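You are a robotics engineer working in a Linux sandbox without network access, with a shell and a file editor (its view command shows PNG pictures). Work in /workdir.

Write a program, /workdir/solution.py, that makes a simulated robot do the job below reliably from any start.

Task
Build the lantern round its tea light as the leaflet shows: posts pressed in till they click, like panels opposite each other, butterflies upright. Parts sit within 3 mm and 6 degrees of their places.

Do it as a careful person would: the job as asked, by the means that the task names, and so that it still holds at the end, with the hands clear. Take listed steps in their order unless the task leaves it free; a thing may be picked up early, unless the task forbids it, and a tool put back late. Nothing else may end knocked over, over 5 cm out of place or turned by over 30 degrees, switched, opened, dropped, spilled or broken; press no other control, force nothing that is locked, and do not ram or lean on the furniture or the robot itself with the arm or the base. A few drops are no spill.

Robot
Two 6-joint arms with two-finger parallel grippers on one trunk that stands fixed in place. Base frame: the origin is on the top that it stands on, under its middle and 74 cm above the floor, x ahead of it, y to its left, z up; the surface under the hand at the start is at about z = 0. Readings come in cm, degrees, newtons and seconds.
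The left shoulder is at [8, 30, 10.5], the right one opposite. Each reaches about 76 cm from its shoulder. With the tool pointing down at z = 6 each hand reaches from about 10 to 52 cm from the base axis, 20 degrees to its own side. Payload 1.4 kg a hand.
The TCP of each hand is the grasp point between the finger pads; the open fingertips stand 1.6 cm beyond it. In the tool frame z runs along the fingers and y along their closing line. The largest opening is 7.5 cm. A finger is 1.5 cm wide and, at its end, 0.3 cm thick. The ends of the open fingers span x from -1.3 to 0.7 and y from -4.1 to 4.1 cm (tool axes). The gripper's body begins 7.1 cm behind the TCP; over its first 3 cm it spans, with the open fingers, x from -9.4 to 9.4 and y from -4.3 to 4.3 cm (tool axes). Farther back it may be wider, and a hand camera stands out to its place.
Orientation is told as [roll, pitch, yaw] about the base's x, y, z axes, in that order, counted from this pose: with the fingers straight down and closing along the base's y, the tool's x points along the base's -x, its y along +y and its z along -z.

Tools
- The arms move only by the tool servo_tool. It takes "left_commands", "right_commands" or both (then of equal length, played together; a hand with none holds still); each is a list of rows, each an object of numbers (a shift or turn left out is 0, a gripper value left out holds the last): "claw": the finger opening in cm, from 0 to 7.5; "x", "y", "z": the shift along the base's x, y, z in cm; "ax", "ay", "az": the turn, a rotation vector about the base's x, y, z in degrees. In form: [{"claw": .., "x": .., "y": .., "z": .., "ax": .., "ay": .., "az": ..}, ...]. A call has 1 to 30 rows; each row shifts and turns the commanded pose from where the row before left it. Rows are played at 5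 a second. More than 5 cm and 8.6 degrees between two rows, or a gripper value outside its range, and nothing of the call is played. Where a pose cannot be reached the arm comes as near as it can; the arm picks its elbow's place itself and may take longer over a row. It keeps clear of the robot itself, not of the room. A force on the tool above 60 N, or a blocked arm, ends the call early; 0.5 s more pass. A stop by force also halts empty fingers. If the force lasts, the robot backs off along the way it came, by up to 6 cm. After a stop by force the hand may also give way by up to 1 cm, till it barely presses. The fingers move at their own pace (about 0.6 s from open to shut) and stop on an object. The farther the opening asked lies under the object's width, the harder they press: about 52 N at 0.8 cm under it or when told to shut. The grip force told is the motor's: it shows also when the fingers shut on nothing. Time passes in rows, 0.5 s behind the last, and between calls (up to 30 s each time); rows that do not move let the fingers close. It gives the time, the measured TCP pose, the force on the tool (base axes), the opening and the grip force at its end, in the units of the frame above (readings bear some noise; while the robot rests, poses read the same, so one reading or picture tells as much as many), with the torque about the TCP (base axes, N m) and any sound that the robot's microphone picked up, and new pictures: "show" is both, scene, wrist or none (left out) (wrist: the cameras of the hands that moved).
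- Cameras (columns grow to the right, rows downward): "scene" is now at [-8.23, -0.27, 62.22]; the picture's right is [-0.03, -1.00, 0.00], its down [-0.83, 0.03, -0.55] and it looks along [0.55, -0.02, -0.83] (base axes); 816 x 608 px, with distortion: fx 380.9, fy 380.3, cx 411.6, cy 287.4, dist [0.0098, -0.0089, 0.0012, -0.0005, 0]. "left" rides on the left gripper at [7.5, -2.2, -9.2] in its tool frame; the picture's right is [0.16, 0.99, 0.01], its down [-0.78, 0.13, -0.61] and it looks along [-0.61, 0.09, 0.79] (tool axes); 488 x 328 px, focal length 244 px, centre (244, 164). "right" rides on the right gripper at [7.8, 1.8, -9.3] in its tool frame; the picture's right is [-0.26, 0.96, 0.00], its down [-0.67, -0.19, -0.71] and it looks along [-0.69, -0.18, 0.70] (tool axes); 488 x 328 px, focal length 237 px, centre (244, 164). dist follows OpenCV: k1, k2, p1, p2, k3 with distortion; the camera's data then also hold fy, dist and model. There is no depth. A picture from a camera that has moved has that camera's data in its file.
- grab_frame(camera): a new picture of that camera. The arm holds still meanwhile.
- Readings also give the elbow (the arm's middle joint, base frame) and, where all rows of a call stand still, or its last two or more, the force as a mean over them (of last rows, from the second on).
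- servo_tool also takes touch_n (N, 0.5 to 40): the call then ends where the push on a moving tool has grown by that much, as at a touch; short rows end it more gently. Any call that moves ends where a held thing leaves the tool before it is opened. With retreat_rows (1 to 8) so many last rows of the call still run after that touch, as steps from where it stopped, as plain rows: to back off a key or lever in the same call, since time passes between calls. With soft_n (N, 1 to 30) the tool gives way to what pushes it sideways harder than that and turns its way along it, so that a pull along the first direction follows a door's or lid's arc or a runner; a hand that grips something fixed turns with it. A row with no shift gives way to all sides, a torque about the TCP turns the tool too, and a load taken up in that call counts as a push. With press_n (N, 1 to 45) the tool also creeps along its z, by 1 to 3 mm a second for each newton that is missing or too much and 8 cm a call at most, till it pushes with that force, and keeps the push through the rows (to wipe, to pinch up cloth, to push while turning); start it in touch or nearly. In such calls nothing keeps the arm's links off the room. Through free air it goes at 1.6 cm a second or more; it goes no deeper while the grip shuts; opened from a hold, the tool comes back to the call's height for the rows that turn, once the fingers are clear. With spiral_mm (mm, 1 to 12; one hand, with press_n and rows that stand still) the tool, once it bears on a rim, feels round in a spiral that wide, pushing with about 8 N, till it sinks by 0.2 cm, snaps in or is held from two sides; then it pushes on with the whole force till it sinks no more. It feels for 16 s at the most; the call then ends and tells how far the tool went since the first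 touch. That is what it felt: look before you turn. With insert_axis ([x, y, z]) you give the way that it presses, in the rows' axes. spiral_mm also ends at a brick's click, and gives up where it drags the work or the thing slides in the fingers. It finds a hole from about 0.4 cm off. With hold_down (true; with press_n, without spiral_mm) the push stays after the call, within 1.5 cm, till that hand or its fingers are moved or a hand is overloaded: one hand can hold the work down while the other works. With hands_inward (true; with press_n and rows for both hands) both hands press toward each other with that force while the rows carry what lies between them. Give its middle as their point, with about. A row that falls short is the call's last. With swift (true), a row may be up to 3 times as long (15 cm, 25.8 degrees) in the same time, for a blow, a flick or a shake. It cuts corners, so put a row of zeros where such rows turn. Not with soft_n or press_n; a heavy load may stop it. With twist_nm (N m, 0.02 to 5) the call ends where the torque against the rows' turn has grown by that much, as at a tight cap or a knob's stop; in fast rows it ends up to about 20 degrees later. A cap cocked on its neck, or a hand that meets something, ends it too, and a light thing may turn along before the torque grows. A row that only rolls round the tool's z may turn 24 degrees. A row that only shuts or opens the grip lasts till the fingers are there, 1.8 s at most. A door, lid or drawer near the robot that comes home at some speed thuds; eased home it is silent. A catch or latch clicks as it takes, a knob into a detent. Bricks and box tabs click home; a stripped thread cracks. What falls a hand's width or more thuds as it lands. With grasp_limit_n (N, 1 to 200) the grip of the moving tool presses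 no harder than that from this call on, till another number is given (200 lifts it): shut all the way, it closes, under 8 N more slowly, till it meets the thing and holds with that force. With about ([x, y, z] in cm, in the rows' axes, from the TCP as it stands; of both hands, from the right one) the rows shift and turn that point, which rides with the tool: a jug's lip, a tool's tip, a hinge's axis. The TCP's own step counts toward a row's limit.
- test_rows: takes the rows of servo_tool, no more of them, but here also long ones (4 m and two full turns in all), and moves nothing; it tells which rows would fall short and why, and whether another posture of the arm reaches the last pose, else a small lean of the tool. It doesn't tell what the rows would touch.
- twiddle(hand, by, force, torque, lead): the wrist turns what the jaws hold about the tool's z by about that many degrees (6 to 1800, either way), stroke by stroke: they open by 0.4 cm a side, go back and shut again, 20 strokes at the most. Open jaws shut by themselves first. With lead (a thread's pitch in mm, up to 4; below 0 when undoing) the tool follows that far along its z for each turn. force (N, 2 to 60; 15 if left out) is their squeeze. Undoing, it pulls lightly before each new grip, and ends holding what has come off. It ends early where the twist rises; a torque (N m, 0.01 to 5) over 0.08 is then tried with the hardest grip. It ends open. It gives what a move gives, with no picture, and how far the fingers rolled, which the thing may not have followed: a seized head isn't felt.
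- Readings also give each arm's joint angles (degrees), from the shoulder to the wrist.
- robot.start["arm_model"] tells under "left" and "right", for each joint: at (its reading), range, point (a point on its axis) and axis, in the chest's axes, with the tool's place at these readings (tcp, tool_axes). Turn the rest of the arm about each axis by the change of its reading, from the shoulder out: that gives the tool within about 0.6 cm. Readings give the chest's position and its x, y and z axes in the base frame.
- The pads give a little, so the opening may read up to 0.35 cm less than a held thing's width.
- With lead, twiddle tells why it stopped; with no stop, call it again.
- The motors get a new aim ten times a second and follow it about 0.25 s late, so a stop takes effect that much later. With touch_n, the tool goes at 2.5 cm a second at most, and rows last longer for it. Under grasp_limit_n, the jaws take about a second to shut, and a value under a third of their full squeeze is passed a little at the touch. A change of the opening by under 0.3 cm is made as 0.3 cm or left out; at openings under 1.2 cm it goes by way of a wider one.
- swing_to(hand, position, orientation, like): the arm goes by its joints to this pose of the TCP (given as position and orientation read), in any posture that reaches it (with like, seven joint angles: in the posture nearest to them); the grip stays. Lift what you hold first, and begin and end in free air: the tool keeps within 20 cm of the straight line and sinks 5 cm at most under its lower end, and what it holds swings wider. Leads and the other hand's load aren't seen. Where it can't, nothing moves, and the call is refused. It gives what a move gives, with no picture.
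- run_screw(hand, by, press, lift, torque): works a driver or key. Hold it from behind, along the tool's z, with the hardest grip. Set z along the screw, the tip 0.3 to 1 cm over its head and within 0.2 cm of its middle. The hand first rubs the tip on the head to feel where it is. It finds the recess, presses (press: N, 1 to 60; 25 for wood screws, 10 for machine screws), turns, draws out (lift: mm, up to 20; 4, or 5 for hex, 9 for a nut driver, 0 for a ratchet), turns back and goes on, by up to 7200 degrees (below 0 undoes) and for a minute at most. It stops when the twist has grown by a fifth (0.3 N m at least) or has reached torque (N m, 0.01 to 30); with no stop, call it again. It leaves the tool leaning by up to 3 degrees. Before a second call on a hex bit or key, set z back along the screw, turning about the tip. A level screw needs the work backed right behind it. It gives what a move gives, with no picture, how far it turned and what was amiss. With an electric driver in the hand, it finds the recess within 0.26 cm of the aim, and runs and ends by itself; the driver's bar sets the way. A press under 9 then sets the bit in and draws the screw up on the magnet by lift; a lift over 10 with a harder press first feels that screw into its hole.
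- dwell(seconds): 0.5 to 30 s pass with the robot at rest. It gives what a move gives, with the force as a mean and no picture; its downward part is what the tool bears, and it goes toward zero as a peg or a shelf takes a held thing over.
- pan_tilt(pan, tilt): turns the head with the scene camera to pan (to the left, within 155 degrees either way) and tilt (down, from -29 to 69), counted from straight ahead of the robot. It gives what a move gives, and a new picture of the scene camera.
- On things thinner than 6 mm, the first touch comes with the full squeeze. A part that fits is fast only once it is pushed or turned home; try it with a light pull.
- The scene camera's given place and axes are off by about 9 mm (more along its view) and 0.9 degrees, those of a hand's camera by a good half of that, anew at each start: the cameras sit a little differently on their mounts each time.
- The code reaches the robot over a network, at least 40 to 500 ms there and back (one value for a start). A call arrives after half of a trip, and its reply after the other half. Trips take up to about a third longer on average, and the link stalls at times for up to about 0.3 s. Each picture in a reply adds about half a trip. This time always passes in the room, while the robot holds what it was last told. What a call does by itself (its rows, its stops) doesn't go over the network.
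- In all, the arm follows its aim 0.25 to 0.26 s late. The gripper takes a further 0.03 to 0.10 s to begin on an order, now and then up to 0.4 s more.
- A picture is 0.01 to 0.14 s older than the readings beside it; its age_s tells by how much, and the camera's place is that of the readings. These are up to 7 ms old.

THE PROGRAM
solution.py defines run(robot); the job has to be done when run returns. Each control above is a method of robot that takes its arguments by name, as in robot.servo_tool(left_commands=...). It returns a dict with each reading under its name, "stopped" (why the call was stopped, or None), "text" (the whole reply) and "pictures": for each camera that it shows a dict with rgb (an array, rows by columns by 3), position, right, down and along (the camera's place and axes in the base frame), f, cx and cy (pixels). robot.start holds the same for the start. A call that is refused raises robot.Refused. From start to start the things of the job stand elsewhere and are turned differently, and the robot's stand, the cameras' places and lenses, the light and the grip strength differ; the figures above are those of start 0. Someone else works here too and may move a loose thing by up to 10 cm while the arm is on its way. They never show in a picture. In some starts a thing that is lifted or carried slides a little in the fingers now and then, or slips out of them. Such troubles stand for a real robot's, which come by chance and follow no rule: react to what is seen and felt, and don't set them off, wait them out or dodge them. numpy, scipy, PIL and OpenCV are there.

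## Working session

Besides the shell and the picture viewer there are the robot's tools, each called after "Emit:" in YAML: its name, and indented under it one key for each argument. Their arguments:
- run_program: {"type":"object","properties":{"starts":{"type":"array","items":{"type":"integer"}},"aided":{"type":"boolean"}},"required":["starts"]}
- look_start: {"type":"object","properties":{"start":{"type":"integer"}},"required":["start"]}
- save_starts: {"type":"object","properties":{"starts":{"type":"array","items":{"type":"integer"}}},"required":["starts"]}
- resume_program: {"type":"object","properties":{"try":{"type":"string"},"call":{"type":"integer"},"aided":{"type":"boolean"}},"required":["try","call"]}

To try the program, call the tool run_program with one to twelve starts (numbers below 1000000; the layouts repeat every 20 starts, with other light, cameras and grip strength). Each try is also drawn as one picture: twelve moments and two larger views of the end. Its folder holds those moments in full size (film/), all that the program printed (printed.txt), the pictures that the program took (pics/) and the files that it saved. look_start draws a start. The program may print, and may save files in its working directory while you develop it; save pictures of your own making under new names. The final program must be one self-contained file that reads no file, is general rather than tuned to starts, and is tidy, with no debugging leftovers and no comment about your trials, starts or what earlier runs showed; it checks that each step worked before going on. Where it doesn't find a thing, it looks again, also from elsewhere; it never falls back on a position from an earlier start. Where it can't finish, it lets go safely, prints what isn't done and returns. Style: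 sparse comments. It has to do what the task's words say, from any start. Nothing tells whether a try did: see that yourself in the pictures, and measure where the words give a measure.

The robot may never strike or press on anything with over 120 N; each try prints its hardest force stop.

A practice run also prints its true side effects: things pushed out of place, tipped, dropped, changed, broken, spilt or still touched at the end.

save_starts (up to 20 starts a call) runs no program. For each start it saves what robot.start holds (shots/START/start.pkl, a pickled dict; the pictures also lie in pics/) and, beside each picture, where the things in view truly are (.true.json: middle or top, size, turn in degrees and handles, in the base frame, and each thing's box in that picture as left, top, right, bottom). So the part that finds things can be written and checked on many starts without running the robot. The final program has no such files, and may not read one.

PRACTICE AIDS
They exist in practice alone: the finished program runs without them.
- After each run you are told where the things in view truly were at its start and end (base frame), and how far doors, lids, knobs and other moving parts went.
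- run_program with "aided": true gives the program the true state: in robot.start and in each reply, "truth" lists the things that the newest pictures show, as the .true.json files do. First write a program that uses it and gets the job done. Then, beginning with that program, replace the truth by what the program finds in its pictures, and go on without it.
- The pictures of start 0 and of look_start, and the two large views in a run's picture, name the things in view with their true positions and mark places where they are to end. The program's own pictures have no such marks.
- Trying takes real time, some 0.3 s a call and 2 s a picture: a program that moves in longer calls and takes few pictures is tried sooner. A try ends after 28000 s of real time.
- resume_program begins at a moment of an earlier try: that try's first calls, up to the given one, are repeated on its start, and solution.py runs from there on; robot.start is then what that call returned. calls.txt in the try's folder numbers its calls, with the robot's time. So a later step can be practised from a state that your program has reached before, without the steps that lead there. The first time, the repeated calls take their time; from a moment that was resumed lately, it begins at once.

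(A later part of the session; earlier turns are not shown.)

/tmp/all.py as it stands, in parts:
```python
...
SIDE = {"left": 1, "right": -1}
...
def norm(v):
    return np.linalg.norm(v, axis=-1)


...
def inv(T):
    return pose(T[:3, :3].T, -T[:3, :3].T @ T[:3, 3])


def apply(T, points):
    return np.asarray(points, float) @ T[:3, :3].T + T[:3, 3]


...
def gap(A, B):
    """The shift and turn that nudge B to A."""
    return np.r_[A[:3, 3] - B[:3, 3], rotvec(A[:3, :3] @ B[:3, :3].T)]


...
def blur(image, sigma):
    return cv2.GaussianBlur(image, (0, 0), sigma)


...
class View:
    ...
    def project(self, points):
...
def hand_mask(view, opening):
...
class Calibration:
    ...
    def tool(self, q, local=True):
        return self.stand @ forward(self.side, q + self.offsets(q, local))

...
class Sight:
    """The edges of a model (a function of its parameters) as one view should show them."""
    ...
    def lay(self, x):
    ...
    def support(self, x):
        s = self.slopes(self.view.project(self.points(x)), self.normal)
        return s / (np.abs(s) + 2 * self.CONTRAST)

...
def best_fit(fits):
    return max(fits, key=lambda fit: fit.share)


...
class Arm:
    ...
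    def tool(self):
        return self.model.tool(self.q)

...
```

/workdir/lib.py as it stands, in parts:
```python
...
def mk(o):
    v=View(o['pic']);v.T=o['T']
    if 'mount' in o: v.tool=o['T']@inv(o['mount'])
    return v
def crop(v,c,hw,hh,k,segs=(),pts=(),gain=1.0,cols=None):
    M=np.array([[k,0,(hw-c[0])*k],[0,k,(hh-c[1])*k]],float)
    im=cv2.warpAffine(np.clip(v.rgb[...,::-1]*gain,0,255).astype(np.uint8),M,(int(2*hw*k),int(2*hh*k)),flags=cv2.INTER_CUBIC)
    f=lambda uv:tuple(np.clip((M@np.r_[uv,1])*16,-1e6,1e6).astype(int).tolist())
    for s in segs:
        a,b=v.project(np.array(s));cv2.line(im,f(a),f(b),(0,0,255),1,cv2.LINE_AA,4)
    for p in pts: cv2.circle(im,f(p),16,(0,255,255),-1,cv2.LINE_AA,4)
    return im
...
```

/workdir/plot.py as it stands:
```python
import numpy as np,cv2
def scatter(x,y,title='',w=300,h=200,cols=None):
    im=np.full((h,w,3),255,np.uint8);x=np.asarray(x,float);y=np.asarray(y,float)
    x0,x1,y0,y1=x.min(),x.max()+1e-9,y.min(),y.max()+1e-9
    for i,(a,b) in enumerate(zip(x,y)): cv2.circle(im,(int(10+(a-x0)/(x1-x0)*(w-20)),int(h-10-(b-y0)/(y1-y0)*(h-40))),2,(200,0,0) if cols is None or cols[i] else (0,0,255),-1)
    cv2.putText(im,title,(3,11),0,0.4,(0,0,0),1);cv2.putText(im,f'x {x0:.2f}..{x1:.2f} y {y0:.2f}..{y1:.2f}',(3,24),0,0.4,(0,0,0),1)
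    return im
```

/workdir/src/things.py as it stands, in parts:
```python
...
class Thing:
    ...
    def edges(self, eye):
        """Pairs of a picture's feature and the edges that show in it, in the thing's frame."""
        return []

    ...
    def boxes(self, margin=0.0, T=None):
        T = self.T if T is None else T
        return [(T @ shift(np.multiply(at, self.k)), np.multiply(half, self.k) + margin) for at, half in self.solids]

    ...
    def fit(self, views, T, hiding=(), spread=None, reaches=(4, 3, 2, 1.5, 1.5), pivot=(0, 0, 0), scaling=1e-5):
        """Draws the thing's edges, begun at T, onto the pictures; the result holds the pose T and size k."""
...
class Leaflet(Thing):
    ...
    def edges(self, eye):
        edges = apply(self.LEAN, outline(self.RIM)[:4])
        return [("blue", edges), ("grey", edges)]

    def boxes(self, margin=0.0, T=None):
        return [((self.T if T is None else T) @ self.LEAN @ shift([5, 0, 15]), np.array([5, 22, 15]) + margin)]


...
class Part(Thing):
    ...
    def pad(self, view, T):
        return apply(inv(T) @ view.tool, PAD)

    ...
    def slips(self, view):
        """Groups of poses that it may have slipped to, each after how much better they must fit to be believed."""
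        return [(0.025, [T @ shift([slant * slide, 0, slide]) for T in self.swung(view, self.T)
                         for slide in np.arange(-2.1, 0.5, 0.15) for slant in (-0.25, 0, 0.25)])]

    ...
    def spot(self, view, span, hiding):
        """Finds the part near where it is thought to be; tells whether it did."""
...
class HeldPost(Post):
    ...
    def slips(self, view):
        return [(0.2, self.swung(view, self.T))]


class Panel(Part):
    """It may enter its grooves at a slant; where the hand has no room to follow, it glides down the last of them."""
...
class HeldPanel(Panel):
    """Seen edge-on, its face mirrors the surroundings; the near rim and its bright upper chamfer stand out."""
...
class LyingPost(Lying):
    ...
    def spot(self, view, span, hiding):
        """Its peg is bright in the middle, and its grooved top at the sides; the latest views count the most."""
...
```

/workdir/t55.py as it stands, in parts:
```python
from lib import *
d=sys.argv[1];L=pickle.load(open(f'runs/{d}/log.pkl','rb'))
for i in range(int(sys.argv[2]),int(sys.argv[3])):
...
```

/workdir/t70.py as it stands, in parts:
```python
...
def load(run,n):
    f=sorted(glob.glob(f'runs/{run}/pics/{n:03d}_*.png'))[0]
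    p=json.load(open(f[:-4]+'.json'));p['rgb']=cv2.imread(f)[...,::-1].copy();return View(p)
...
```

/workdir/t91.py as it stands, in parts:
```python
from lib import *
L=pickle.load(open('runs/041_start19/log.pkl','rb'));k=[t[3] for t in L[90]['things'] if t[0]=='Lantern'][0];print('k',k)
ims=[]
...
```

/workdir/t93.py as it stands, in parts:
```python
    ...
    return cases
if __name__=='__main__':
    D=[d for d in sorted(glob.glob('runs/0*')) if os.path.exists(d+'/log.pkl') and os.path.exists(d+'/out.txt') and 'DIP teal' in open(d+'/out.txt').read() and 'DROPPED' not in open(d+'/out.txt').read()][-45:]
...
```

```bash
cd /workdir && python3 - <<'EOF'
import glob,os,re,numpy as np
g=[]
for d in sorted(glob.glob('runs/0[34]*')):
    if not os.path.exists(d+'/out.txt'): continue
    for l in open(d+'/out.txt'):
        if l.startswith('slips 0.09'):
            a=l.split();g.append(float(a[3])-float(a[2]))
g=np.array(g);print(len(g),[(t,int((g>t).sum())) for t in (0,0.02,0.035,0.05,0.07,0.09)])
EOF
grep -c '^gauge' runs/030_start10*/out.txt | head -3; grep -n -A28 'PLAN teal' runs/030_start103/out.txt | cut -c1-150 | head -64; sed -n 1,127p src/fit.py
```

```text
211 [(0, 203), (0.02, 187), (0.035, 172), (0.05, 144), (0.07, 88), (0.09, 48)]
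runs/030_start100/out.txt:35
runs/030_start101/out.txt:38
runs/030_start102/out.txt:31
262:PLAN teal panel 5.68 right [-0.42  0.   -1.83] 22.0
263-view 67 right True 574.9
264-spot teal panel 0.96 96 [-0.07  0.03  0.   -0.06  0.01  1.08]
265-view 68 right True 590.6
266-at [ 0.06  0.06 -0.07  0.04  0.46  0.18]
267-view 69 right True 616.3
268-track True 0.93 172 [-0.01 -0.06  0.   -0.24]
269-gauge 0.78 156 [-0.03  0.   -0.07  0.08  0.07 -0.04]
270-view 70 right True 620.4
271-track True 0.96 168 [-0.03 -0.01 -0.    0.1 ]
272-gauge 0.88 176 [ 0.02  0.01 -0.01 -0.08 -0.06 -0.04]
273-play [-1.74 -2.    0.65 -2.   -0.88  0.  ] [ 0.01  0.02 -0.01  0.09  0.05 -0.01] [0.14 0.03 0.03 0.03 0.07 0.08]
274-view 71 right True 630.7
275-track True 0.88 178 [-0.02 -0.03  0.    0.03]
276-gauge 0.85 170 [ 0.01 -0.    0.   -0.05 -0.06 -0.06]
277-HOVER True [-0.53 -0.39  2.31 -4.14  3.55 -0.66]
278-play [0.09 0.63 1.35 0.   0.04 0.49] [-0.   -0.01  0.01 -0.03 -0.01  0.01] [0.14 0.02 0.03 0.01 0.07 0.08]
279-view 72 right True 633.8
280-track True 0.87 184 [ 0.02  0.01 -0.   -0.07]
281-gauge 0.83 145 [ 0.02  0.   -0.01 -0.01 -0.05  0.06]
282-DIP teal panel 0 [  0.55   0.08  -9.26 -18.5   18.46   0.09] [ 0.1 -0.5 -0.5]
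283-lower 6.18 6.19 [1.8 2.4 2.2]
284-lower 4.55 4.47 [0.9 1.1 1.7]
285-lower 2.92 2.84 [0.3 0.7 1.3]
286-lower 1.28 1.2 [0.6 0.1 1. ]
287-lower -0.35 -0.04 [ 0.7 -0.3  6.1]
288-view 73 right True 649.6
289-track True 0.73 194 [-0.04  0.01 -0.   -0.03]
290-SEATED teal panel None 0.88 22 [ 0.    0.01  0.   -0.   -0.   -0.38]
--
294:PLAN teal panel 6.25 left [-0.42  0.   -1.83] 22.0
295-view 75 left True 671.8
296-spot teal panel 0.96 101 [ 0.01 -0.06  0.    0.21 -0.5  -0.73]
297-view 76 left True 678.6
298-at [ 0.02  0.02  0.05 -0.12 -0.06 -0.17]
299-view 77 left True 689.8
300-track True 0.96 178 [0.05 0.08 0.   0.  ]
301-gauge 0.72 146 [-0.03  0.02 -0.06 -0.12  0.11  0.03]
302-view 78 left True 695.0
303-track True 0.92 185 [-0.01 -0.02 -0.   -0.02]
304-gauge 0.9 183 [-0.   -0.01  0.    0.08 -0.03  0.02]
305-play [-0.96  2.   -2.    2.    1.98  2.  ] [ 0.17 -0.03  0.04  0.04 -0.06  0.1 ] [0.15 0.04 0.04 0.03 0.06 0.02]
306-view 79 left True 704.0
307-track True 0.87 174 [-0.01  0.01  0.    0.07]
308-gauge 0.89 182 [-0.01 -0.01  0.    0.05  0.03 -0.03]
309-play [ 1.88 -0.8   1.46 -2.   -1.98 -0.5 ] [-0.43 -0.03  0.05 -0.06  0.15 -0.11] [0.14 0.04 0.04 0.04 0.05 0.04]
310-view 80 left True 709.8
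311-track True 0.82 174 [-0.04 -0.    0.   -0.08]
312-gauge 0.9 184 [ 0.    0.    0.   -0.03 -0.    0.03]
313-play [-1.57 -0.07 -0.55  0.21  1.78 -0.86] [ 0.17  0.02 -0.01  0.03 -0.05  0.09] [0.08 0.04 0.04 0.05 0.02 0.04]
314-view 81 left True 722.9
315-track True 0.86 172 [ 0.03  0.   -0.    0.03]
316-gauge 0.87 177 [ 0.01 -0.01 -0.    0.04 -0.   -0.06]
317-play [ 1.69  0.78 -0.9   0.95 -1.78 -0.65] [-0.01  0.02 -0.03  0.02  0.03  0.02] [0.06 0.04 0.05 0.05 0.02 0.03]
318-view 82 left True 725.6
319-track True 0.89 180 [ 0.    0.   -0.    0.01]
320-gauge 0.91 185 [-0.    0.01  0.   -0.05 -0.02  0.12]
321-HOVER True [ 0.12  0.47  2.68  2.87  0.73 -0.3 ]
322-play [-1.68 -1.91  2.   -1.16  1.78  0.71] [-0.02  0.04 -0.04 -0.03 -0.02 -0.02] [0.05 0.04 0.05 0.05 0.01 0.03]
# ---------------------------------------------------------------- fitting edge models

CORNERS = np.array([[1.0, 1, 0], [-1, 1, 0], [-1, -1, 0], [1, -1, 0]])


def outline(points, sign=1):
    """Edges round a face, each as: one end, the other end, a point on its brighter side."""
    a = np.asarray(points, float)
    b = np.roll(a, -1, 0)
    return np.stack([a, b, (a + b) / 2 + sign * 0.1 * unit(a.mean(0) - (a + b) / 2)], 1)


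def circle(radius, z, count=16):
    a = np.arange(count) * 2 * np.pi / count
    return np.stack([radius * np.cos(a), radius * np.sin(a), np.full(count, z)], 1)


def silhouette(eye, corners):
    """The edges that bound a convex body as the eye sees it, each with the body's middle as third point."""
    middle = corners.mean(0)
    rays = (corners - eye) @ np.linalg.svd([middle - eye])[2].T
    ring = corners[cv2.convexHull(np.float32(rays[:, 1:] / rays[:, :1]), returnPoints=False).ravel()]
    return np.stack([ring, np.roll(ring, -1, 0), np.broadcast_to(middle, ring.shape)], 1)


def behind(eye, points, boxes):
    """Which points a box hides from the eye."""
    hidden = np.zeros(len(points), bool)
    for T, half in boxes:
        e, p = apply(inv(T), eye), apply(inv(T), points)
        d = np.where(np.abs(p - e) < 1e-9, 1e-9, p - e)
        a, b = (-np.asarray(half) - e) / d, (np.asarray(half) - e) / d
        enter, leave = np.minimum(a, b).max(1), np.maximum(a, b).min(1)
        hidden |= (enter < leave) & (enter < 0.998) & (leave > 0)
    return hidden


class Sight:
    """The edges of a model (a function of its parameters) as one view should show them."""

    CONTRAST = 6.0

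    def __init__(self, view, edges, image, boxes=None):
        self.view, self.edges, self.image, self.boxes = view, edges, image, boxes

    def points(self, x):
        edges = self.edges(x)[self.edge]
        return edges[:, 0] + self.along[:, None] * (edges[:, 1] - edges[:, 0])

    def lay(self, x):
        view = self.view
        ends = view.project(self.edges(x))
        counts = np.clip(np.round(norm(ends[:, 1] - ends[:, 0]) / 2.0 - 0.5), 1, 40).astype(int)
        self.edge = np.repeat(np.arange(len(ends)), counts)
        self.along = np.concatenate([(np.arange(n) + 1) / (n + 1) for n in counts])
        normal = unit(ends[:, 1] - ends[:, 0])[:, ::-1] * [1, -1]
        normal *= np.where(((ends[:, 2] - ends[:, 0]) * normal).sum(1) < 0, -1, 1)[:, None]
        points = self.points(x)
        uv = view.project(points)
        keep = view.shows(points)
        if self.boxes:
            keep &= ~behind(view.eye, points, self.boxes(x))
        self.edge, self.along, self.uv = self.edge[keep], self.along[keep], uv[keep]
        self.normal = normal[self.edge]

    def slopes(self, uv, normal):
        d = sample(self.image, uv + 0.7 * normal) - sample(self.image, uv - 0.7 * normal)
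        return d if self.image.ndim == 2 else norm(d)

    def support(self, x):
        s = self.slopes(self.view.project(self.points(x)), self.normal)
        return s / (np.abs(s) + 2 * self.CONTRAST)

    def match(self, x, reach):
        self.lay(x)
        steps = np.arange(-np.ceil(2 * reach) - 1, np.ceil(2 * reach) + 2) / 2
        normal = self.normal[:, None]
        s = self.slopes(self.uv[:, None] + steps[:, None] * normal, normal)
        before, here, after = s[:, :-2], s[:, 1:-1], s[:, 2:]
        peaks = (here >= before) & (here > after) & (here > self.CONTRAST)
        score = peaks * np.sqrt(np.abs(here)) * np.exp(-0.5 * (steps[1:-1] / reach) ** 2)
        at = np.arange(len(s)), np.argmax(score, 1)
        fine = 0.25 * (after - before)[at] / np.maximum((2 * here - before - after)[at], 1e-6)
        self.found = self.uv + (steps[1:-1][at[1]] + np.clip(fine, -0.5, 0.5))[:, None] * self.normal
        self.weight = peaks[at] * np.abs(here[at]) / (np.abs(here[at]) + self.CONTRAST)

    def misses(self, x):
        return ((self.view.project(self.points(x)) - self.found) * self.normal).sum(1)


class Fit:
    """Draws a model's edges onto those in the pictures; x is held to its start by the given spread."""

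    def __init__(self, sights, start, spread, reaches):
        x = start = np.array(start, float)
        n = len(x)
        hold = np.r_[spread, [0.4] * len(sights)] ** -2.0
        bleed = np.zeros(len(sights))
        for reach in reaches:
            rows, misses = [], []
            for k, s in enumerate(sights):
                s.match(x, reach)
                r = s.misses(x)
                J = np.zeros((len(r), len(hold)))
                for i in range(n):
                    J[:, i] = (s.misses(x + 1e-3 * np.eye(n)[i]) - r) / 1e-3
                J[:, n + k] = s.image.ndim == 2
                rows.append(J)
                misses.append(r)
            J, r0 = np.vstack(rows), np.concatenate(misses)
            weight = np.concatenate([s.weight for s in sights])
            step = np.r_[np.zeros(n), bleed]
            for width in (0.8, 0.6, 0.45, 0.35):
                r = r0 + J @ step
                w = 3 * weight / (1 + (r / (width * reach)) ** 2) ** 2
                H = (J.T * w) @ J + np.diag(hold)
                step -= np.linalg.solve(H, (J.T * w) @ r + hold * (step + np.r_[x - start, 0 * bleed]))
            x, bleed = x + step[:n], step[n:]
        good = (weight > 0) & (np.abs(r0 + J @ step) < 0.8)
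        self.x, self.cover = x, np.linalg.inv(H)[:n, :n]
        self.count, self.share = int(good.sum()), good.sum() / (len(good) + 3)


def best_fit(fits):
    return max(fits, key=lambda fit: fit.share)
```

```bash
cd /workdir && grep -l 'slips 0.09' runs/*/out.txt | tr '\n' ' '; cat > t94.py <<'EOF'
from lib import *
def fits(v,p,hiding=[]):
    fitted=lambda T:p.fit([v],T,hiding,p.slides,pivot=p.pad(v,T))
    sights=[Sight(v,lambda T,e=e:apply(T,e*p.k),blur(getattr(v,f),1.2)) for f,e in p.edges(apply(inv(p.T),v.eye)/p.k)]
    for s in sights: s.lay(p.T)
    best=fitted(p.T);out=[best]
    for doubt,poses in p.slips(v):
        poses.sort(key=lambda T:-sum(s.support(T).sum() for s in sights));out.append(best_fit(map(fitted,poses[:3])))
    return out
if __name__=='__main__':
    rows=[]
    for d,i,col in (('030_start103',71,'teal'),('030_start103',102,'purple'),('041_start19',82,'teal')):
        L=pickle.load(open(f'runs/{d}/log.pkl','rb'));o=L[i]
        j=i
        while L[j-1].get('open',9)<0.5: j-=1
        v=mk(o);v.hidden=hand_mask(v,o['open']);k=[t[3] for t in o['things'] if t[0]=='Lantern'][0]
        p=HeldPanel(v.tool@L[j]['hold'],k,col);F=fits(v,p);print(d,i,j,[round(f.share,2) for f in F],gap(inv(F[0].T@p.foot)@F[2].T@p.foot,np.eye(4)))
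        eye=apply(inv(p.T),v.eye)
        e=np.vstack([e for f,e in p.edges(eye)])[:,:2]*k
        c=v.project(apply(p.T,np.array([np.sign(eye[0])*3.3,0,-3.5])))
        rows.append(np.hstack([crop(v,c,60,75,4)]+[crop(v,c,60,75,4,apply(f.T,e)) for f in (F[0],F[2])]))
    cv2.imwrite('v/a.png',np.vstack(rows))
EOF
python3 t94.py
```

```text
runs/041_start159/out.txt runs/041_start19/out.txt 030_start103 71 69 [np.float64(0.85), np.float64(0.86), np.float64(0.85)] [-0.03  0.    0.08 -0.07 -0.65 -0.05]
030_start103 102 98 [np.float64(0.76), np.float64(0.78), np.float64(0.88)] [ 0.33  0.01  0.23  0.38 -2.92 -0.61]
041_start19 82 81 [np.float64(0.77), np.float64(0.77), np.float64(0.82)] [-0.28 -0.01 -0.13 -0.35  2.11  0.6 ]
```

View /workdir/v/a.png

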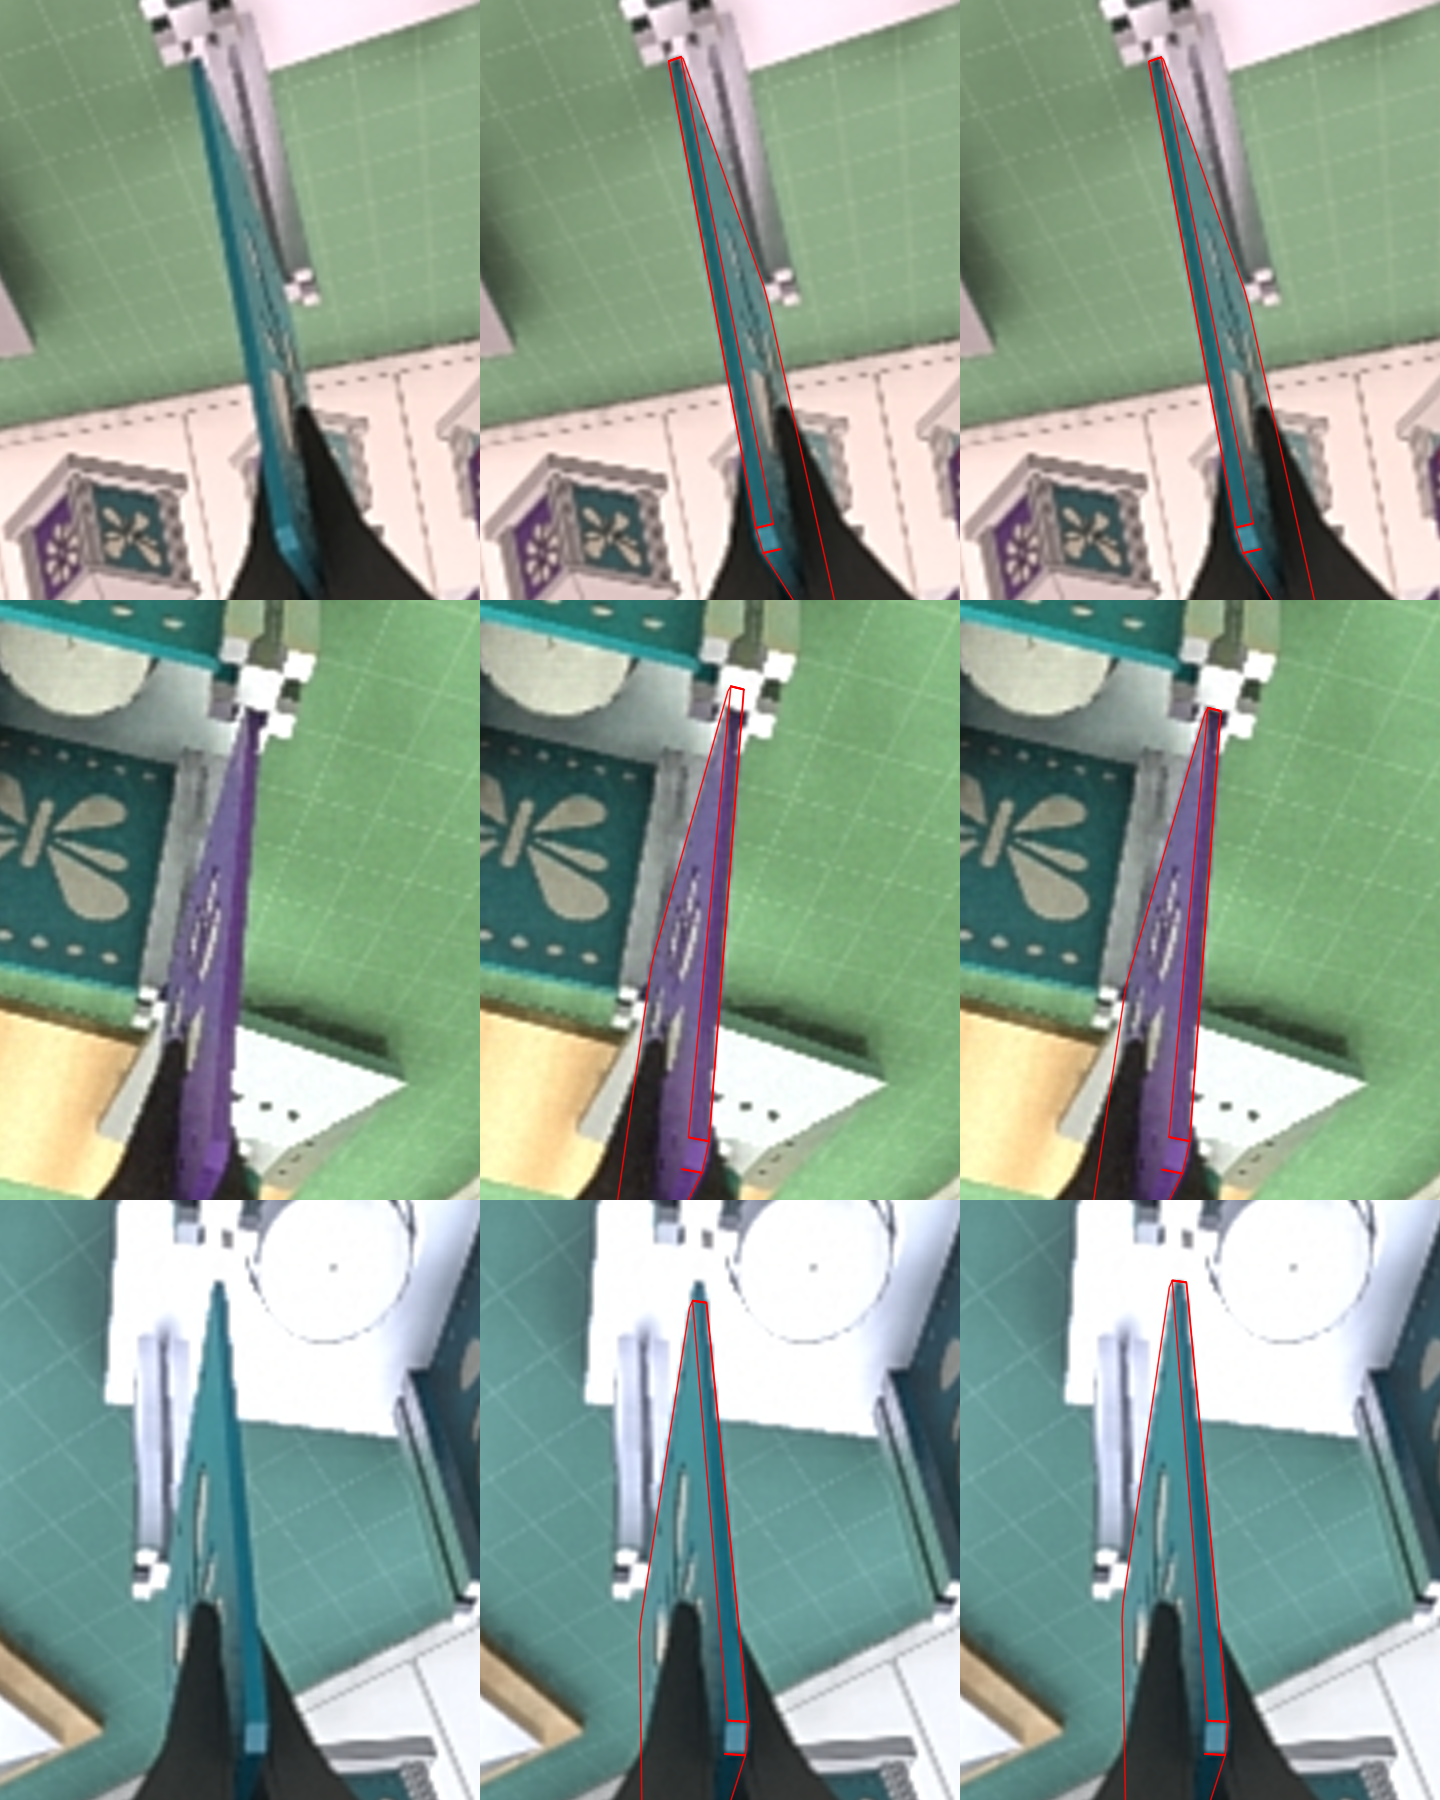

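```bash
cd /workdir && cat > t95.py <<'EOF'
from lib import *
from multiprocessing import Pool
cls={c.__name__:c for c in (Leaflet,Lantern,Rack,Post,TeaLight,Roof)}
def edges(self, eye):
    foot, knee, top = self.RIM[[7, 0, 1]] * [np.sign(eye[0]), 1, 1]
    sides = [[foot + Y * y, knee + Y * y, foot] for y in (0.1, -0.1)]
    tip, *chamfer = [[a + Y * 0.1, a - Y * 0.1, b] for a, b in ((foot, knee), (knee, top), (top, knee))]
    return Panel.edges(self,eye) + [(self.colour, np.array(sides + [tip] * self.W)), ("blue", np.array(chamfer * 5))]
HeldPanel.edges=edges
def hiders(o):
    return [b for c,n,T,k,*_ in o['things'] if 'Lying' not in c for b in (Panel(T,k,'teal') if 'Panel' in c else cls[c](T,k)).boxes(0.05)]
def gains(v,p,hiding):
    fitted=lambda T:p.fit([v],T,hiding,p.slides,pivot=p.pad(v,T))
    sights=[Sight(v,lambda T,e=e:apply(T,e*p.k),blur(getattr(v,f),1.2)) for f,e in p.edges(apply(inv(p.T),v.eye)/p.k)]
    for s in sights: s.lay(p.T)
    first_=best=fitted(p.T);out=[best.share]
    for doubt,poses in p.slips(v):
        poses.sort(key=lambda T:-sum(s.support(T).sum() for s in sights));m=best_fit(map(fitted,poses[:3]))
        g=gap(inv(first_.T@p.foot)@m.T@p.foot,np.eye(4));out+=[m.share-best.share,g[0],g[2],g[4]]
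        if doubt<0.05 and m.share>best.share+doubt: best=m
    return out
def one(d):
    cur=None;cases=[];v=0
    for l in open(d+'/out.txt'):
        if l.startswith('view'): v=int(l.split()[1]);hand=l.split()[2]
        if l.startswith('PLAN') and 'panel' in l: cur=dict(d=d,v=[],dips=0,col=l.split()[1])
        if cur is None: continue
        if l.startswith('gauge') and cur['dips']==0 and hand in SIDE: cur['v'].append(v)
        if l.startswith('DIP'): cur['dips']+=1
        if l.startswith(('DONE','TROUBLE')):
            if len(cur['v'])>2 and cur['dips']: cases.append(cur)
            cur=None
    if not cases: return []
    L=pickle.load(open(d+'/log.pkl','rb'))
    for c in cases:
        grasp=L[c['v'][0]]['hold'];c['r']=[]
        for i in (c['v'][0],c['v'][-2],c['v'][-1]):
            o=L[i];v=mk(o);v.hidden=hand_mask(v,o['open']);k=[t[3] for t in o['things'] if t[0]=='Lantern'][0];r=[]
            for W in (6,16):
                p=HeldPanel(v.tool@grasp,k,c['col']);p.W=W;r.append(gains(v,p,hiders(o)))
            c['r'].append(r)
    return cases
if __name__=='__main__':
    D=[d for d in sorted(glob.glob('runs/0*')) if os.path.exists(d+'/log.pkl') and os.path.exists(d+'/out.txt') and 'DIP teal' in open(d+'/out.txt').read() and 'DROPPED' not in open(d+'/out.txt').read()][-45:]
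    with Pool(2) as p: C=sum(p.map(one,D,1),[])
    pickle.dump(C,open('t95.pkl','wb'))
    R=np.array([c['r'] for c in C if c['dips']==1]);print(R.shape)
    for k,n in enumerate(('afar','hover','dipped')):
        for w in (0,1):
            r=R[:,k,w];print(n,w,'slid',int(((r[:,1]>0.025)&(np.abs(r[:,3])>0.2)).sum()),[(t,int(((r[:,5]>t)&(np.abs(r[:,6])>0.15)).sum())) for t in (0.015,0.025,0.035,0.05,0.07,0.09)])
EOF
time OMP_NUM_THREADS=1 OPENBLAS_NUM_THREADS=1 timeout 560 python3 t95.py
```

```text
(168, 3, 2, 9)
afar 0 slid 11 [(0.015, 9), (0.025, 1), (0.035, 1), (0.05, 1), (0.07, 0), (0.09, 0)]
afar 1 slid 12 [(0.015, 8), (0.025, 4), (0.035, 2), (0.05, 0), (0.07, 0), (0.09, 0)]
hover 0 slid 9 [(0.015, 3), (0.025, 1), (0.035, 0), (0.05, 0), (0.07, 0), (0.09, 0)]
hover 1 slid 10 [(0.015, 2), (0.025, 1), (0.035, 1), (0.05, 0), (0.07, 0), (0.09, 0)]
dipped 0 slid 8 [(0.015, 54), (0.025, 35), (0.035, 19), (0.05, 7), (0.07, 3), (0.09, 0)]
dipped 1 slid 6 [(0.015, 53), (0.025, 34), (0.035, 21), (0.05, 8), (0.07, 5), (0.09, 2)]
real	6m33.328s
user	12m23.264s
sys	0m3.213s
```

```bash
cd /workdir && python3 - <<'EOF'
import pickle,numpy as np
np.set_printoptions(linewidth=200,suppress=True,precision=2)
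C=pickle.load(open('t95.pkl','rb'))
for c in C:
    r=np.array(c['r'])[:,1]
    if (r[:2,5]>0.025).any() or r[2,5]>0.06 or ((r[:,1]>0.025)&(np.abs(r[:,3])>0.2)).any(): print(c['d'][5:],c['col'],c['v'][-1],c['dips'],'slid',r[:,1],r[:,3],'W6',np.array(c['r'])[:,0,3],'swing',r[:,5],r[:,8])
EOF
sed -n 318,332p src/job.py; grep -n 'TROUBLE' runs/041_start19/out.txt | head -20; awk '/TROUBLE/{n++} n>=3 && n<6' runs/041_start19/out.txt | grep -v '^play' | cut -c1-130 | head -50
```

```text
020_start69 teal 73 1 slid [ 0.01  0.02 -0.15] [0.   0.   0.69] W6 [0. 0. 0.] swing [ 0.01  0.03 -0.02] [ 0.75 -0.73 -4.88]
020_start69 teal 85 1 slid [ 0.    0.   -0.07] [-0.   -0.    0.73] W6 [-0.    0.    0.73] swing [-0.01  0.01  0.08] [-0.84 -0.83 -7.94]
020_start71 purple 94 1 slid [0.01 0.   0.01] [0. 0. 0.] W6 [0. 0. 0.] swing [ 0.01  0.03 -0.01] [ 1.73  1.7  -1.84]
023_start74 teal 67 1 slid [0.03 0.   0.01] [-0.  0. -0.] W6 [-0. -0. -0.] swing [ 0.   -0.    0.08] [ 0.76  0.74 -1.9 ]
023_start74 purple 86 1 slid [0.02 0.01 0.  ] [ 0. -0.  0.] W6 [-0.  0.  0.] swing [0.05 0.02 0.03] [-0.57 -1.21 -2.78]
023_start75 teal 69 2 slid [0.11 0.12 0.02] [-0.81 -0.83  0.11] W6 [-0.8  -0.8   0.12] swing [ 0.01 -0.01  0.15] [-2.43 -2.46 -4.94]
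023_start75 purple 90 1 slid [0.18 0.08 0.07] [-0.5  -0.32 -0.34] W6 [-0.51 -0.31 -0.34] swing [-0.    0.    0.01] [-0.03 -0.55 -3.95]
023_start75 purple 102 1 slid [0.01 0.11 0.05] [ 0.   -0.33 -0.2 ] W6 [-0.   -0.46 -0.41] swing [0.  0.  0.1] [ 0.   -1.6  -1.92]
023_start76 teal 68 1 slid [ 0.03  0.   -0.04] [-0.2  -0.    0.38] W6 [-0.22  0.    0.38] swing [ 0.02  0.   -0.06] [ -1.29  -5.13 -10.69]
023_start77 teal 79 1 slid [ 0.03  0.01 -0.02] [-0.68 -0.    0.02] W6 [-0.67 -0.    0.  ] swing [ 0.04  0.01 -0.14] [ 2.26  0.72 -6.92]
023_start80 teal 63 1 slid [0.   0.01 0.  ] [-0.    0.    0.01] W6 [0.   0.   0.01] swing [0.   0.04 0.02] [-0.55 -0.52 -1.77]
023_start80 teal 72 1 slid [0. 0. 0.] [0. 0. 0.] W6 [0. 0. 0.] swing [0.03 0.02 0.05] [-1.28 -1.22 -3.59]
023_start82 teal 68 1 slid [0.08 0.08 0.  ] [-0.52 -0.51 -0.01] W6 [-0.52 -0.51 -0.51] swing [0.01 0.   0.14] [-1.47 -1.46 -2.83]
023_start82 purple 94 1 slid [ 0.    0.01 -0.02] [-0.01 -0.02  0.35] W6 [-0.01 -0.03  0.35] swing [-0.03  0.04  0.01] [-4.05 -3.34 -6.74]
023_start83 teal 79 1 slid [ 0.14  0.24 -0.12] [0.48 0.4  0.67] W6 [0.47 0.01 0.02] swing [ 0.01 -0.01  0.03] [-1.53 -0.99 -2.53]
028_start86 teal 72 1 slid [0.24 0.22 0.22] [-0.88 -0.84 -0.86] W6 [-0.86 -0.85 -0.89] swing [ 0.01 -0.    0.02] [-1.54 -0.97 -1.17]
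028_start87 purple 110 1 slid [ 0.03  0.   -0.07] [-0.3   0.    0.51] W6 [-0.3 -0.  -0. ] swing [-0.    0.    0.04] [-1.81 -0.64 -2.98]
028_start89 teal 183 1 slid [0. 0. 0.] [ 0. -0. -0.] W6 [ 0. -0. -0.] swing [ 0.03  0.01 -0.01] [-1.4  -0.68 -3.55]
028_start95 teal 66 1 slid [0.   0.02 0.  ] [-0.  0. -0.] W6 [-0. -0. -0.] swing [0.   0.02 0.08] [ 0.03  0.01 -1.89]
028_start95 teal 74 1 slid [ 0.06 -0.    0.1 ] [-0.32 -0.02 -0.23] W6 [-0.34 -0.01 -0.23] swing [-0.01  0.    0.01] [-1.13 -0.43 -1.76]
028_start95 purple 94 1 slid [0.   0.19 0.1 ] [-0.   -0.71 -0.64] W6 [-0.   -0.71 -0.65] swing [0.   0.01 0.05] [ 0.02 -1.15 -4.89]
028_start96 teal 83 1 slid [ 0.   0.  -0.1] [ 0.   -0.    0.41] W6 [0.   0.   0.32] swing [0.03 0.02 0.02] [-1.59 -0.82 -4.87]
029_start90 teal 67 10 slid [0.03 0.1  0.  ] [-0.61 -0.66  0.27] W6 [-0.6  -0.65 -0.58] swing [0.01 0.01 0.12] [-1.66 -2.29 -2.86]
029_start90 teal 108 1 slid [0.01 0.02 0.02] [0.   0.01 0.  ] W6 [-0.    0.01  0.  ] swing [0.02 0.04 0.01] [-0.8  -0.84 -2.99]
029_start90 purple 120 1 slid [0.08 0.08 0.06] [-0.28 -0.29 -0.27] W6 [-0.28 -0.29 -0.27] swing [0.   0.   0.04] [-0.44 -1.06 -3.96]
029_start96 teal 65 1 slid [ 0.01  0.01 -0.01] [-0.   -0.    0.35] W6 [ 0.   -0.    0.35] swing [0.02 0.03 0.08] [-1.54 -1.55 -2.82]
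030_start101 teal 77 1 slid [ 0.    0.   -0.11] [ 0.  -0.   0.5] W6 [-0. -0. -0.] swing [ 0.    0.03 -0.01] [ 0.   -0.54 -3.76]
030_start101 purple 86 2 slid [0.   0.19 0.11] [-0.   -0.71 -0.57] W6 [-0.   -0.7  -0.57] swing [0.   0.01 0.09] [-0.71 -2.   -1.93]
030_start102 purple 83 1 slid [0.   0.13 0.02] [-0.   -0.48  0.09] W6 [-0.   -0.48  0.09] swing [ 0.03 -0.    0.06] [-1.96 -3.02 -7.81]
030_start103 purple 102 1 slid [0.01 0.   0.  ] [0. 0. 0.] W6 [-0.   -0.    0.01] swing [0.01 0.03 0.04] [-0.62 -1.26 -2.74]
030_start106 teal 65 1 slid [ 0.01  0.   -0.01] [-0.01  0.    0.22] W6 [-0.01 -0.01  0.22] swing [ 0.03  0.   -0.09] [-1.88 -1.33 -4.77]
030_start107 teal 79 1 slid [0. 0. 0.] [ 0.  0. -0.] W6 [ 0.  0. -0.] swing [0.01 0.03 0.02] [-0.71 -1.45  0.89]
030_start107 teal 87 1 slid [0.   0.   0.01] [-0.  0.  0.] W6 [ 0. -0.  0.] swing [ 0.05  0.02 -0.02] [ 1.42 -0.71 -3.35]
030_start108 teal 70 1 slid [0.09 0.06 0.09] [-0.48 -0.28 -0.16] W6 [-0.47 -0.28 -0.16] swing [0.   0.02 0.01] [-2.48 -1.02 -2.77]
030_start108 purple 86 1 slid [0.05 0.02 0.07] [-0.25 -0.25 -0.25] W6 [-0.38 -0.25 -0.25] swing [-0.01  0.04  0.03] [-2.04 -1.78 -4.71]
030_start110 teal 64 1 slid [ 0.03  0.08 -0.01] [-0.24 -0.22  0.  ] W6 [-0.24 -0.22 -0.19] swing [-0.01  0.01  0.09] [-1.8  -1.68 -1.7 ]
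030_start97 teal 75 4 slid [ 0.02  0.08 -0.08] [-0.38 -0.36  0.66] W6 [-0.01 -0.35 -0.25] swing [ 0.06 -0.    0.  ] [ 2.33 -1.49 -6.96]
030_start97 purple 107 1 slid [0. 0. 0.] [-0. -0. -0.] W6 [-0. -0.  0.] swing [ 0.03 -0.   -0.01] [ 0.78  0.   -4.75]
041_start19 teal 84 14 slid [-0.04 -0.01 -0.03] [-0.69 -0.01 -0.33] W6 [-0.01 -0.02 -0.01] swing [0.06 0.07 0.07] [2.15 2.69 2.27]
    def approach(self, arm, part, grip):
        """Sets the open fingers round the part, once the camera has seen it there; tells whether they got there."""
        arm.claw = part.opening
        for _ in range(3):
            arm.travel(part.T @ poised(grip), self.obstacles(arm))
            if not part.confirm(arm.look(), self.boxes(part, 0.05)) and not isinstance(part, LyingPost):
                if isinstance(part, TeaLight):
                    self.forget(part)
                raise Failed(f"the {part.name} is no longer where it was")
            miss = gap(part.T @ poised(grip), arm.tool)
            if norm(miss[:2]) < 0.8 and norm(miss[3:]) < 5:
                break
        arm.trim(part.T @ poised(grip), Z, (0.12, 0.12, 0.3, 1, 1, 1))
        arm.line(part.T @ grip, 0.3)
        arm.look()
688:TROUBLE the teal panel does not go in 
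1080:TROUBLE the teal panel does not go in 
1496:TROUBLE the teal panel does not go in 
1512:TROUBLE the teal panel is no longer where it was 
1525:TROUBLE the teal panel is no longer where it was 
1538:TROUBLE the teal panel is no longer where it was 
1568:TROUBLE a pose is out of the left arm's reach 
1582:TROUBLE the teal panel is no longer where it was 
1593:TROUBLE the teal panel is no longer where it was 
1604:TROUBLE the teal panel is no longer where it was 
1615:TROUBLE the teal panel is no longer where it was 
1626:TROUBLE the teal panel is no longer where it was 
1637:TROUBLE the teal panel is no longer where it was 
TROUBLE the teal panel does not go in 
view 276 left True 2810.8
view 277 left True 2832.5
view 278 left True 2866.6
spot teal panel 0.49 45 [ 0.44 -0.6   0.   -0.43 -1.31 -8.06]
view 279 left True 2869.2
spot teal panel 0.48 44 [ 0.44 -0.6   0.   -0.43 -1.31 -8.06]
view 280 left True 2873.0
spot teal panel 0.52 73 [ 0.37 -0.62 -0.    4.19 15.23 -6.11]
view 281 left True 2878.2
spot teal panel 0.69 52 [ 0.32 -0.85  0.   -1.33 -3.96 -7.13]
PLAN teal panel 4.86 left [-1.53  0.   -1.75] 10.0
view 282 left True 2886.3
spot teal panel 0.49 55 [-0.36 -0.13 -0.    0.1   0.47  7.25]
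TROUBLE the teal panel is no longer where it was 
view 283 left True 2893.5
spot teal panel 0.48 37 [ 0.07  0.21 -0.   -0.21 -0.57 -0.54]
view 284 left True 2896.1
spot teal panel 0.47 37 [ 0.07  0.22 -0.    0.2   0.5  -0.55]
view 285 left True 2899.8
spot teal panel 0.45 40 [-0.08 -0.07 -0.   -0.2  -0.47  1.7 ]
view 286 left True 2905.0
spot teal panel 0.7 59 [-0.04 -0.05  0.   -0.05 -0.1   0.71]
PLAN teal panel 4.67 left [-1.53  0.   -1.75] 10.0
view 287 left True 2913.1
spot teal panel 0.5 56 [-0.31 -0.07 -0.    0.21  0.82  6.69]
TROUBLE the teal panel is no longer where it was 
view 288 left True 2923.1
spot teal panel 0.5 38 [ 0.12  0.26  0.   -0.31 -1.   -1.1 ]
view 289 left True 2925.7
spot teal panel 0.53 41 [ 0.13  0.27  0.   -0.21 -0.71 -1.  ]
view 290 left True 2929.4
spot teal panel 0.47 42 [-0.02  0.02 -0.    0.28  0.78  0.86]
view 291 left True 2934.6
spot teal panel 0.69 57 [ 0.01  0.    0.   -0.05 -0.16 -0.49]
PLAN teal panel 4.76 left [-1.53  0.   -1.75] 10.0
view 292 left True 2942.7
spot teal panel 0.51 58 [-0.31 -0.03 -0.    0.2   0.83  7.05]
```

```bash
cd /workdir && cat > t96.py <<'EOF'
from lib import *
from t95 import cls
L=pickle.load(open('runs/041_start19/log.pkl','rb'))
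o=L[278];P=[(n,T,k) for c,n,T,k,*_ in o['things'] if c=='Panel'];print([(n,T[:3,3].round(1)) for n,T,k in P])
n,T0,k=[p for p in P if 'teal' in p[0] and p[1][2,3]<9.4*p[2]][-1]
ims=[]
for spread,reaches in ((Panel.spread,Panel.reaches),((0.5,0.5,0.4,4,4,4),Panel.reaches),((0.5,0.5,0.4,4,4,4),(8,6,4,3,2,1.5))):
    p=Panel(T0.copy(),k,'teal');p.spread=spread;p.reaches=reaches
    for i in (278,280,281,282,283,287):
        o=L[i];v=mk(o);v.hidden=hand_mask(v,o['open'])
        H=[b for c,n,T,kk,*_ in o['things'] if norm((T-T0)[:3,3])>2 for b in (Panel(T,kk,'teal') if 'Panel' in c else cls[c](T,kk)).boxes(0.05)]
        p.spot(v,1.3,H)
        if len(reaches)==6 and i in (278,280,282):
            e=np.vstack([e for f,e in p.edges(apply(inv(p.T),v.eye))])[:,:2]*k
            ims.append(crop(v,v.project(p.T[:3,3]-Z*3),75,75,3,apply(p.T,e)))
    print('total',gap(inv(T0)@p.T,np.eye(4)))
cv2.imwrite('v/a.png',np.hstack(ims))
EOF
python3 t96.py; sed -n 1470,1496p runs/041_start19/out.txt | grep -v '^play' | cut -c1-140
```

```text
[('teal panel', array([29.1,  0.2,  9.5])), ('purple panel', array([35.2, 14.6,  9.1])), ('purple panel', array([27.5, 16.5,  9.1])), ('teal panel', array([24.3, 17.2,  9.1]))]
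total [ 0.75  0.51  0.03  4.16  0.1  -7.13]
total [ 1.04  0.23  0.1  -1.61 10.08  0.27]
total [ 1.04  0.23  0.07 -1.64 10.26  0.27]
slips 0.09 0.73 0.85
gauge 0.85 180 [-0.   -0.01 -0.31 -1.29  5.69 -0.04]
view 272 left True 2749.8
track True 0.87 165 [-0.01  0.   -0.    0.07]
slips 0.03 0.71 0.75
slips 0.09 0.75 0.86
gauge 0.86 182 [ 0.1   0.02 -0.1  -0.09  0.58 -0.01]
view 273 left True 2772.1
track True 0.9 176 [-0.  0. -0.  0.]
slips 0.03 0.68 0.76
slips 0.09 0.76 0.84
gauge 0.76 161 [-0.19 -0.11  0.41  1.07 -5.61 -1.35]
view 274 left True 2791.5
track True 0.85 164 [ 0.   -0.01  0.    0.  ]
slips 0.03 0.79 0.79
slips 0.09 0.79 0.85
gauge 0.79 169 [-0.02 -0.    0.01 -0.18  0.05 -0.12]
HOVER True False [-0.88 -0.79  2.92  0.23  4.7   0.04]
view 275 left True 2797.0
track True 0.84 161 [ 0.   -0.01  0.    0.05]
slips 0.03 0.79 0.79
slips 0.09 0.79 0.86
gauge 0.79 167 [ 0.01  0.01 -0.01  0.1  -0.06  0.12]
DIP teal panel 9 [-0.63 -0.54  1.77  1.99  5.81  0.77] [ 0.6 -0.8  3.4]
TROUBLE the teal panel does not go in 
```

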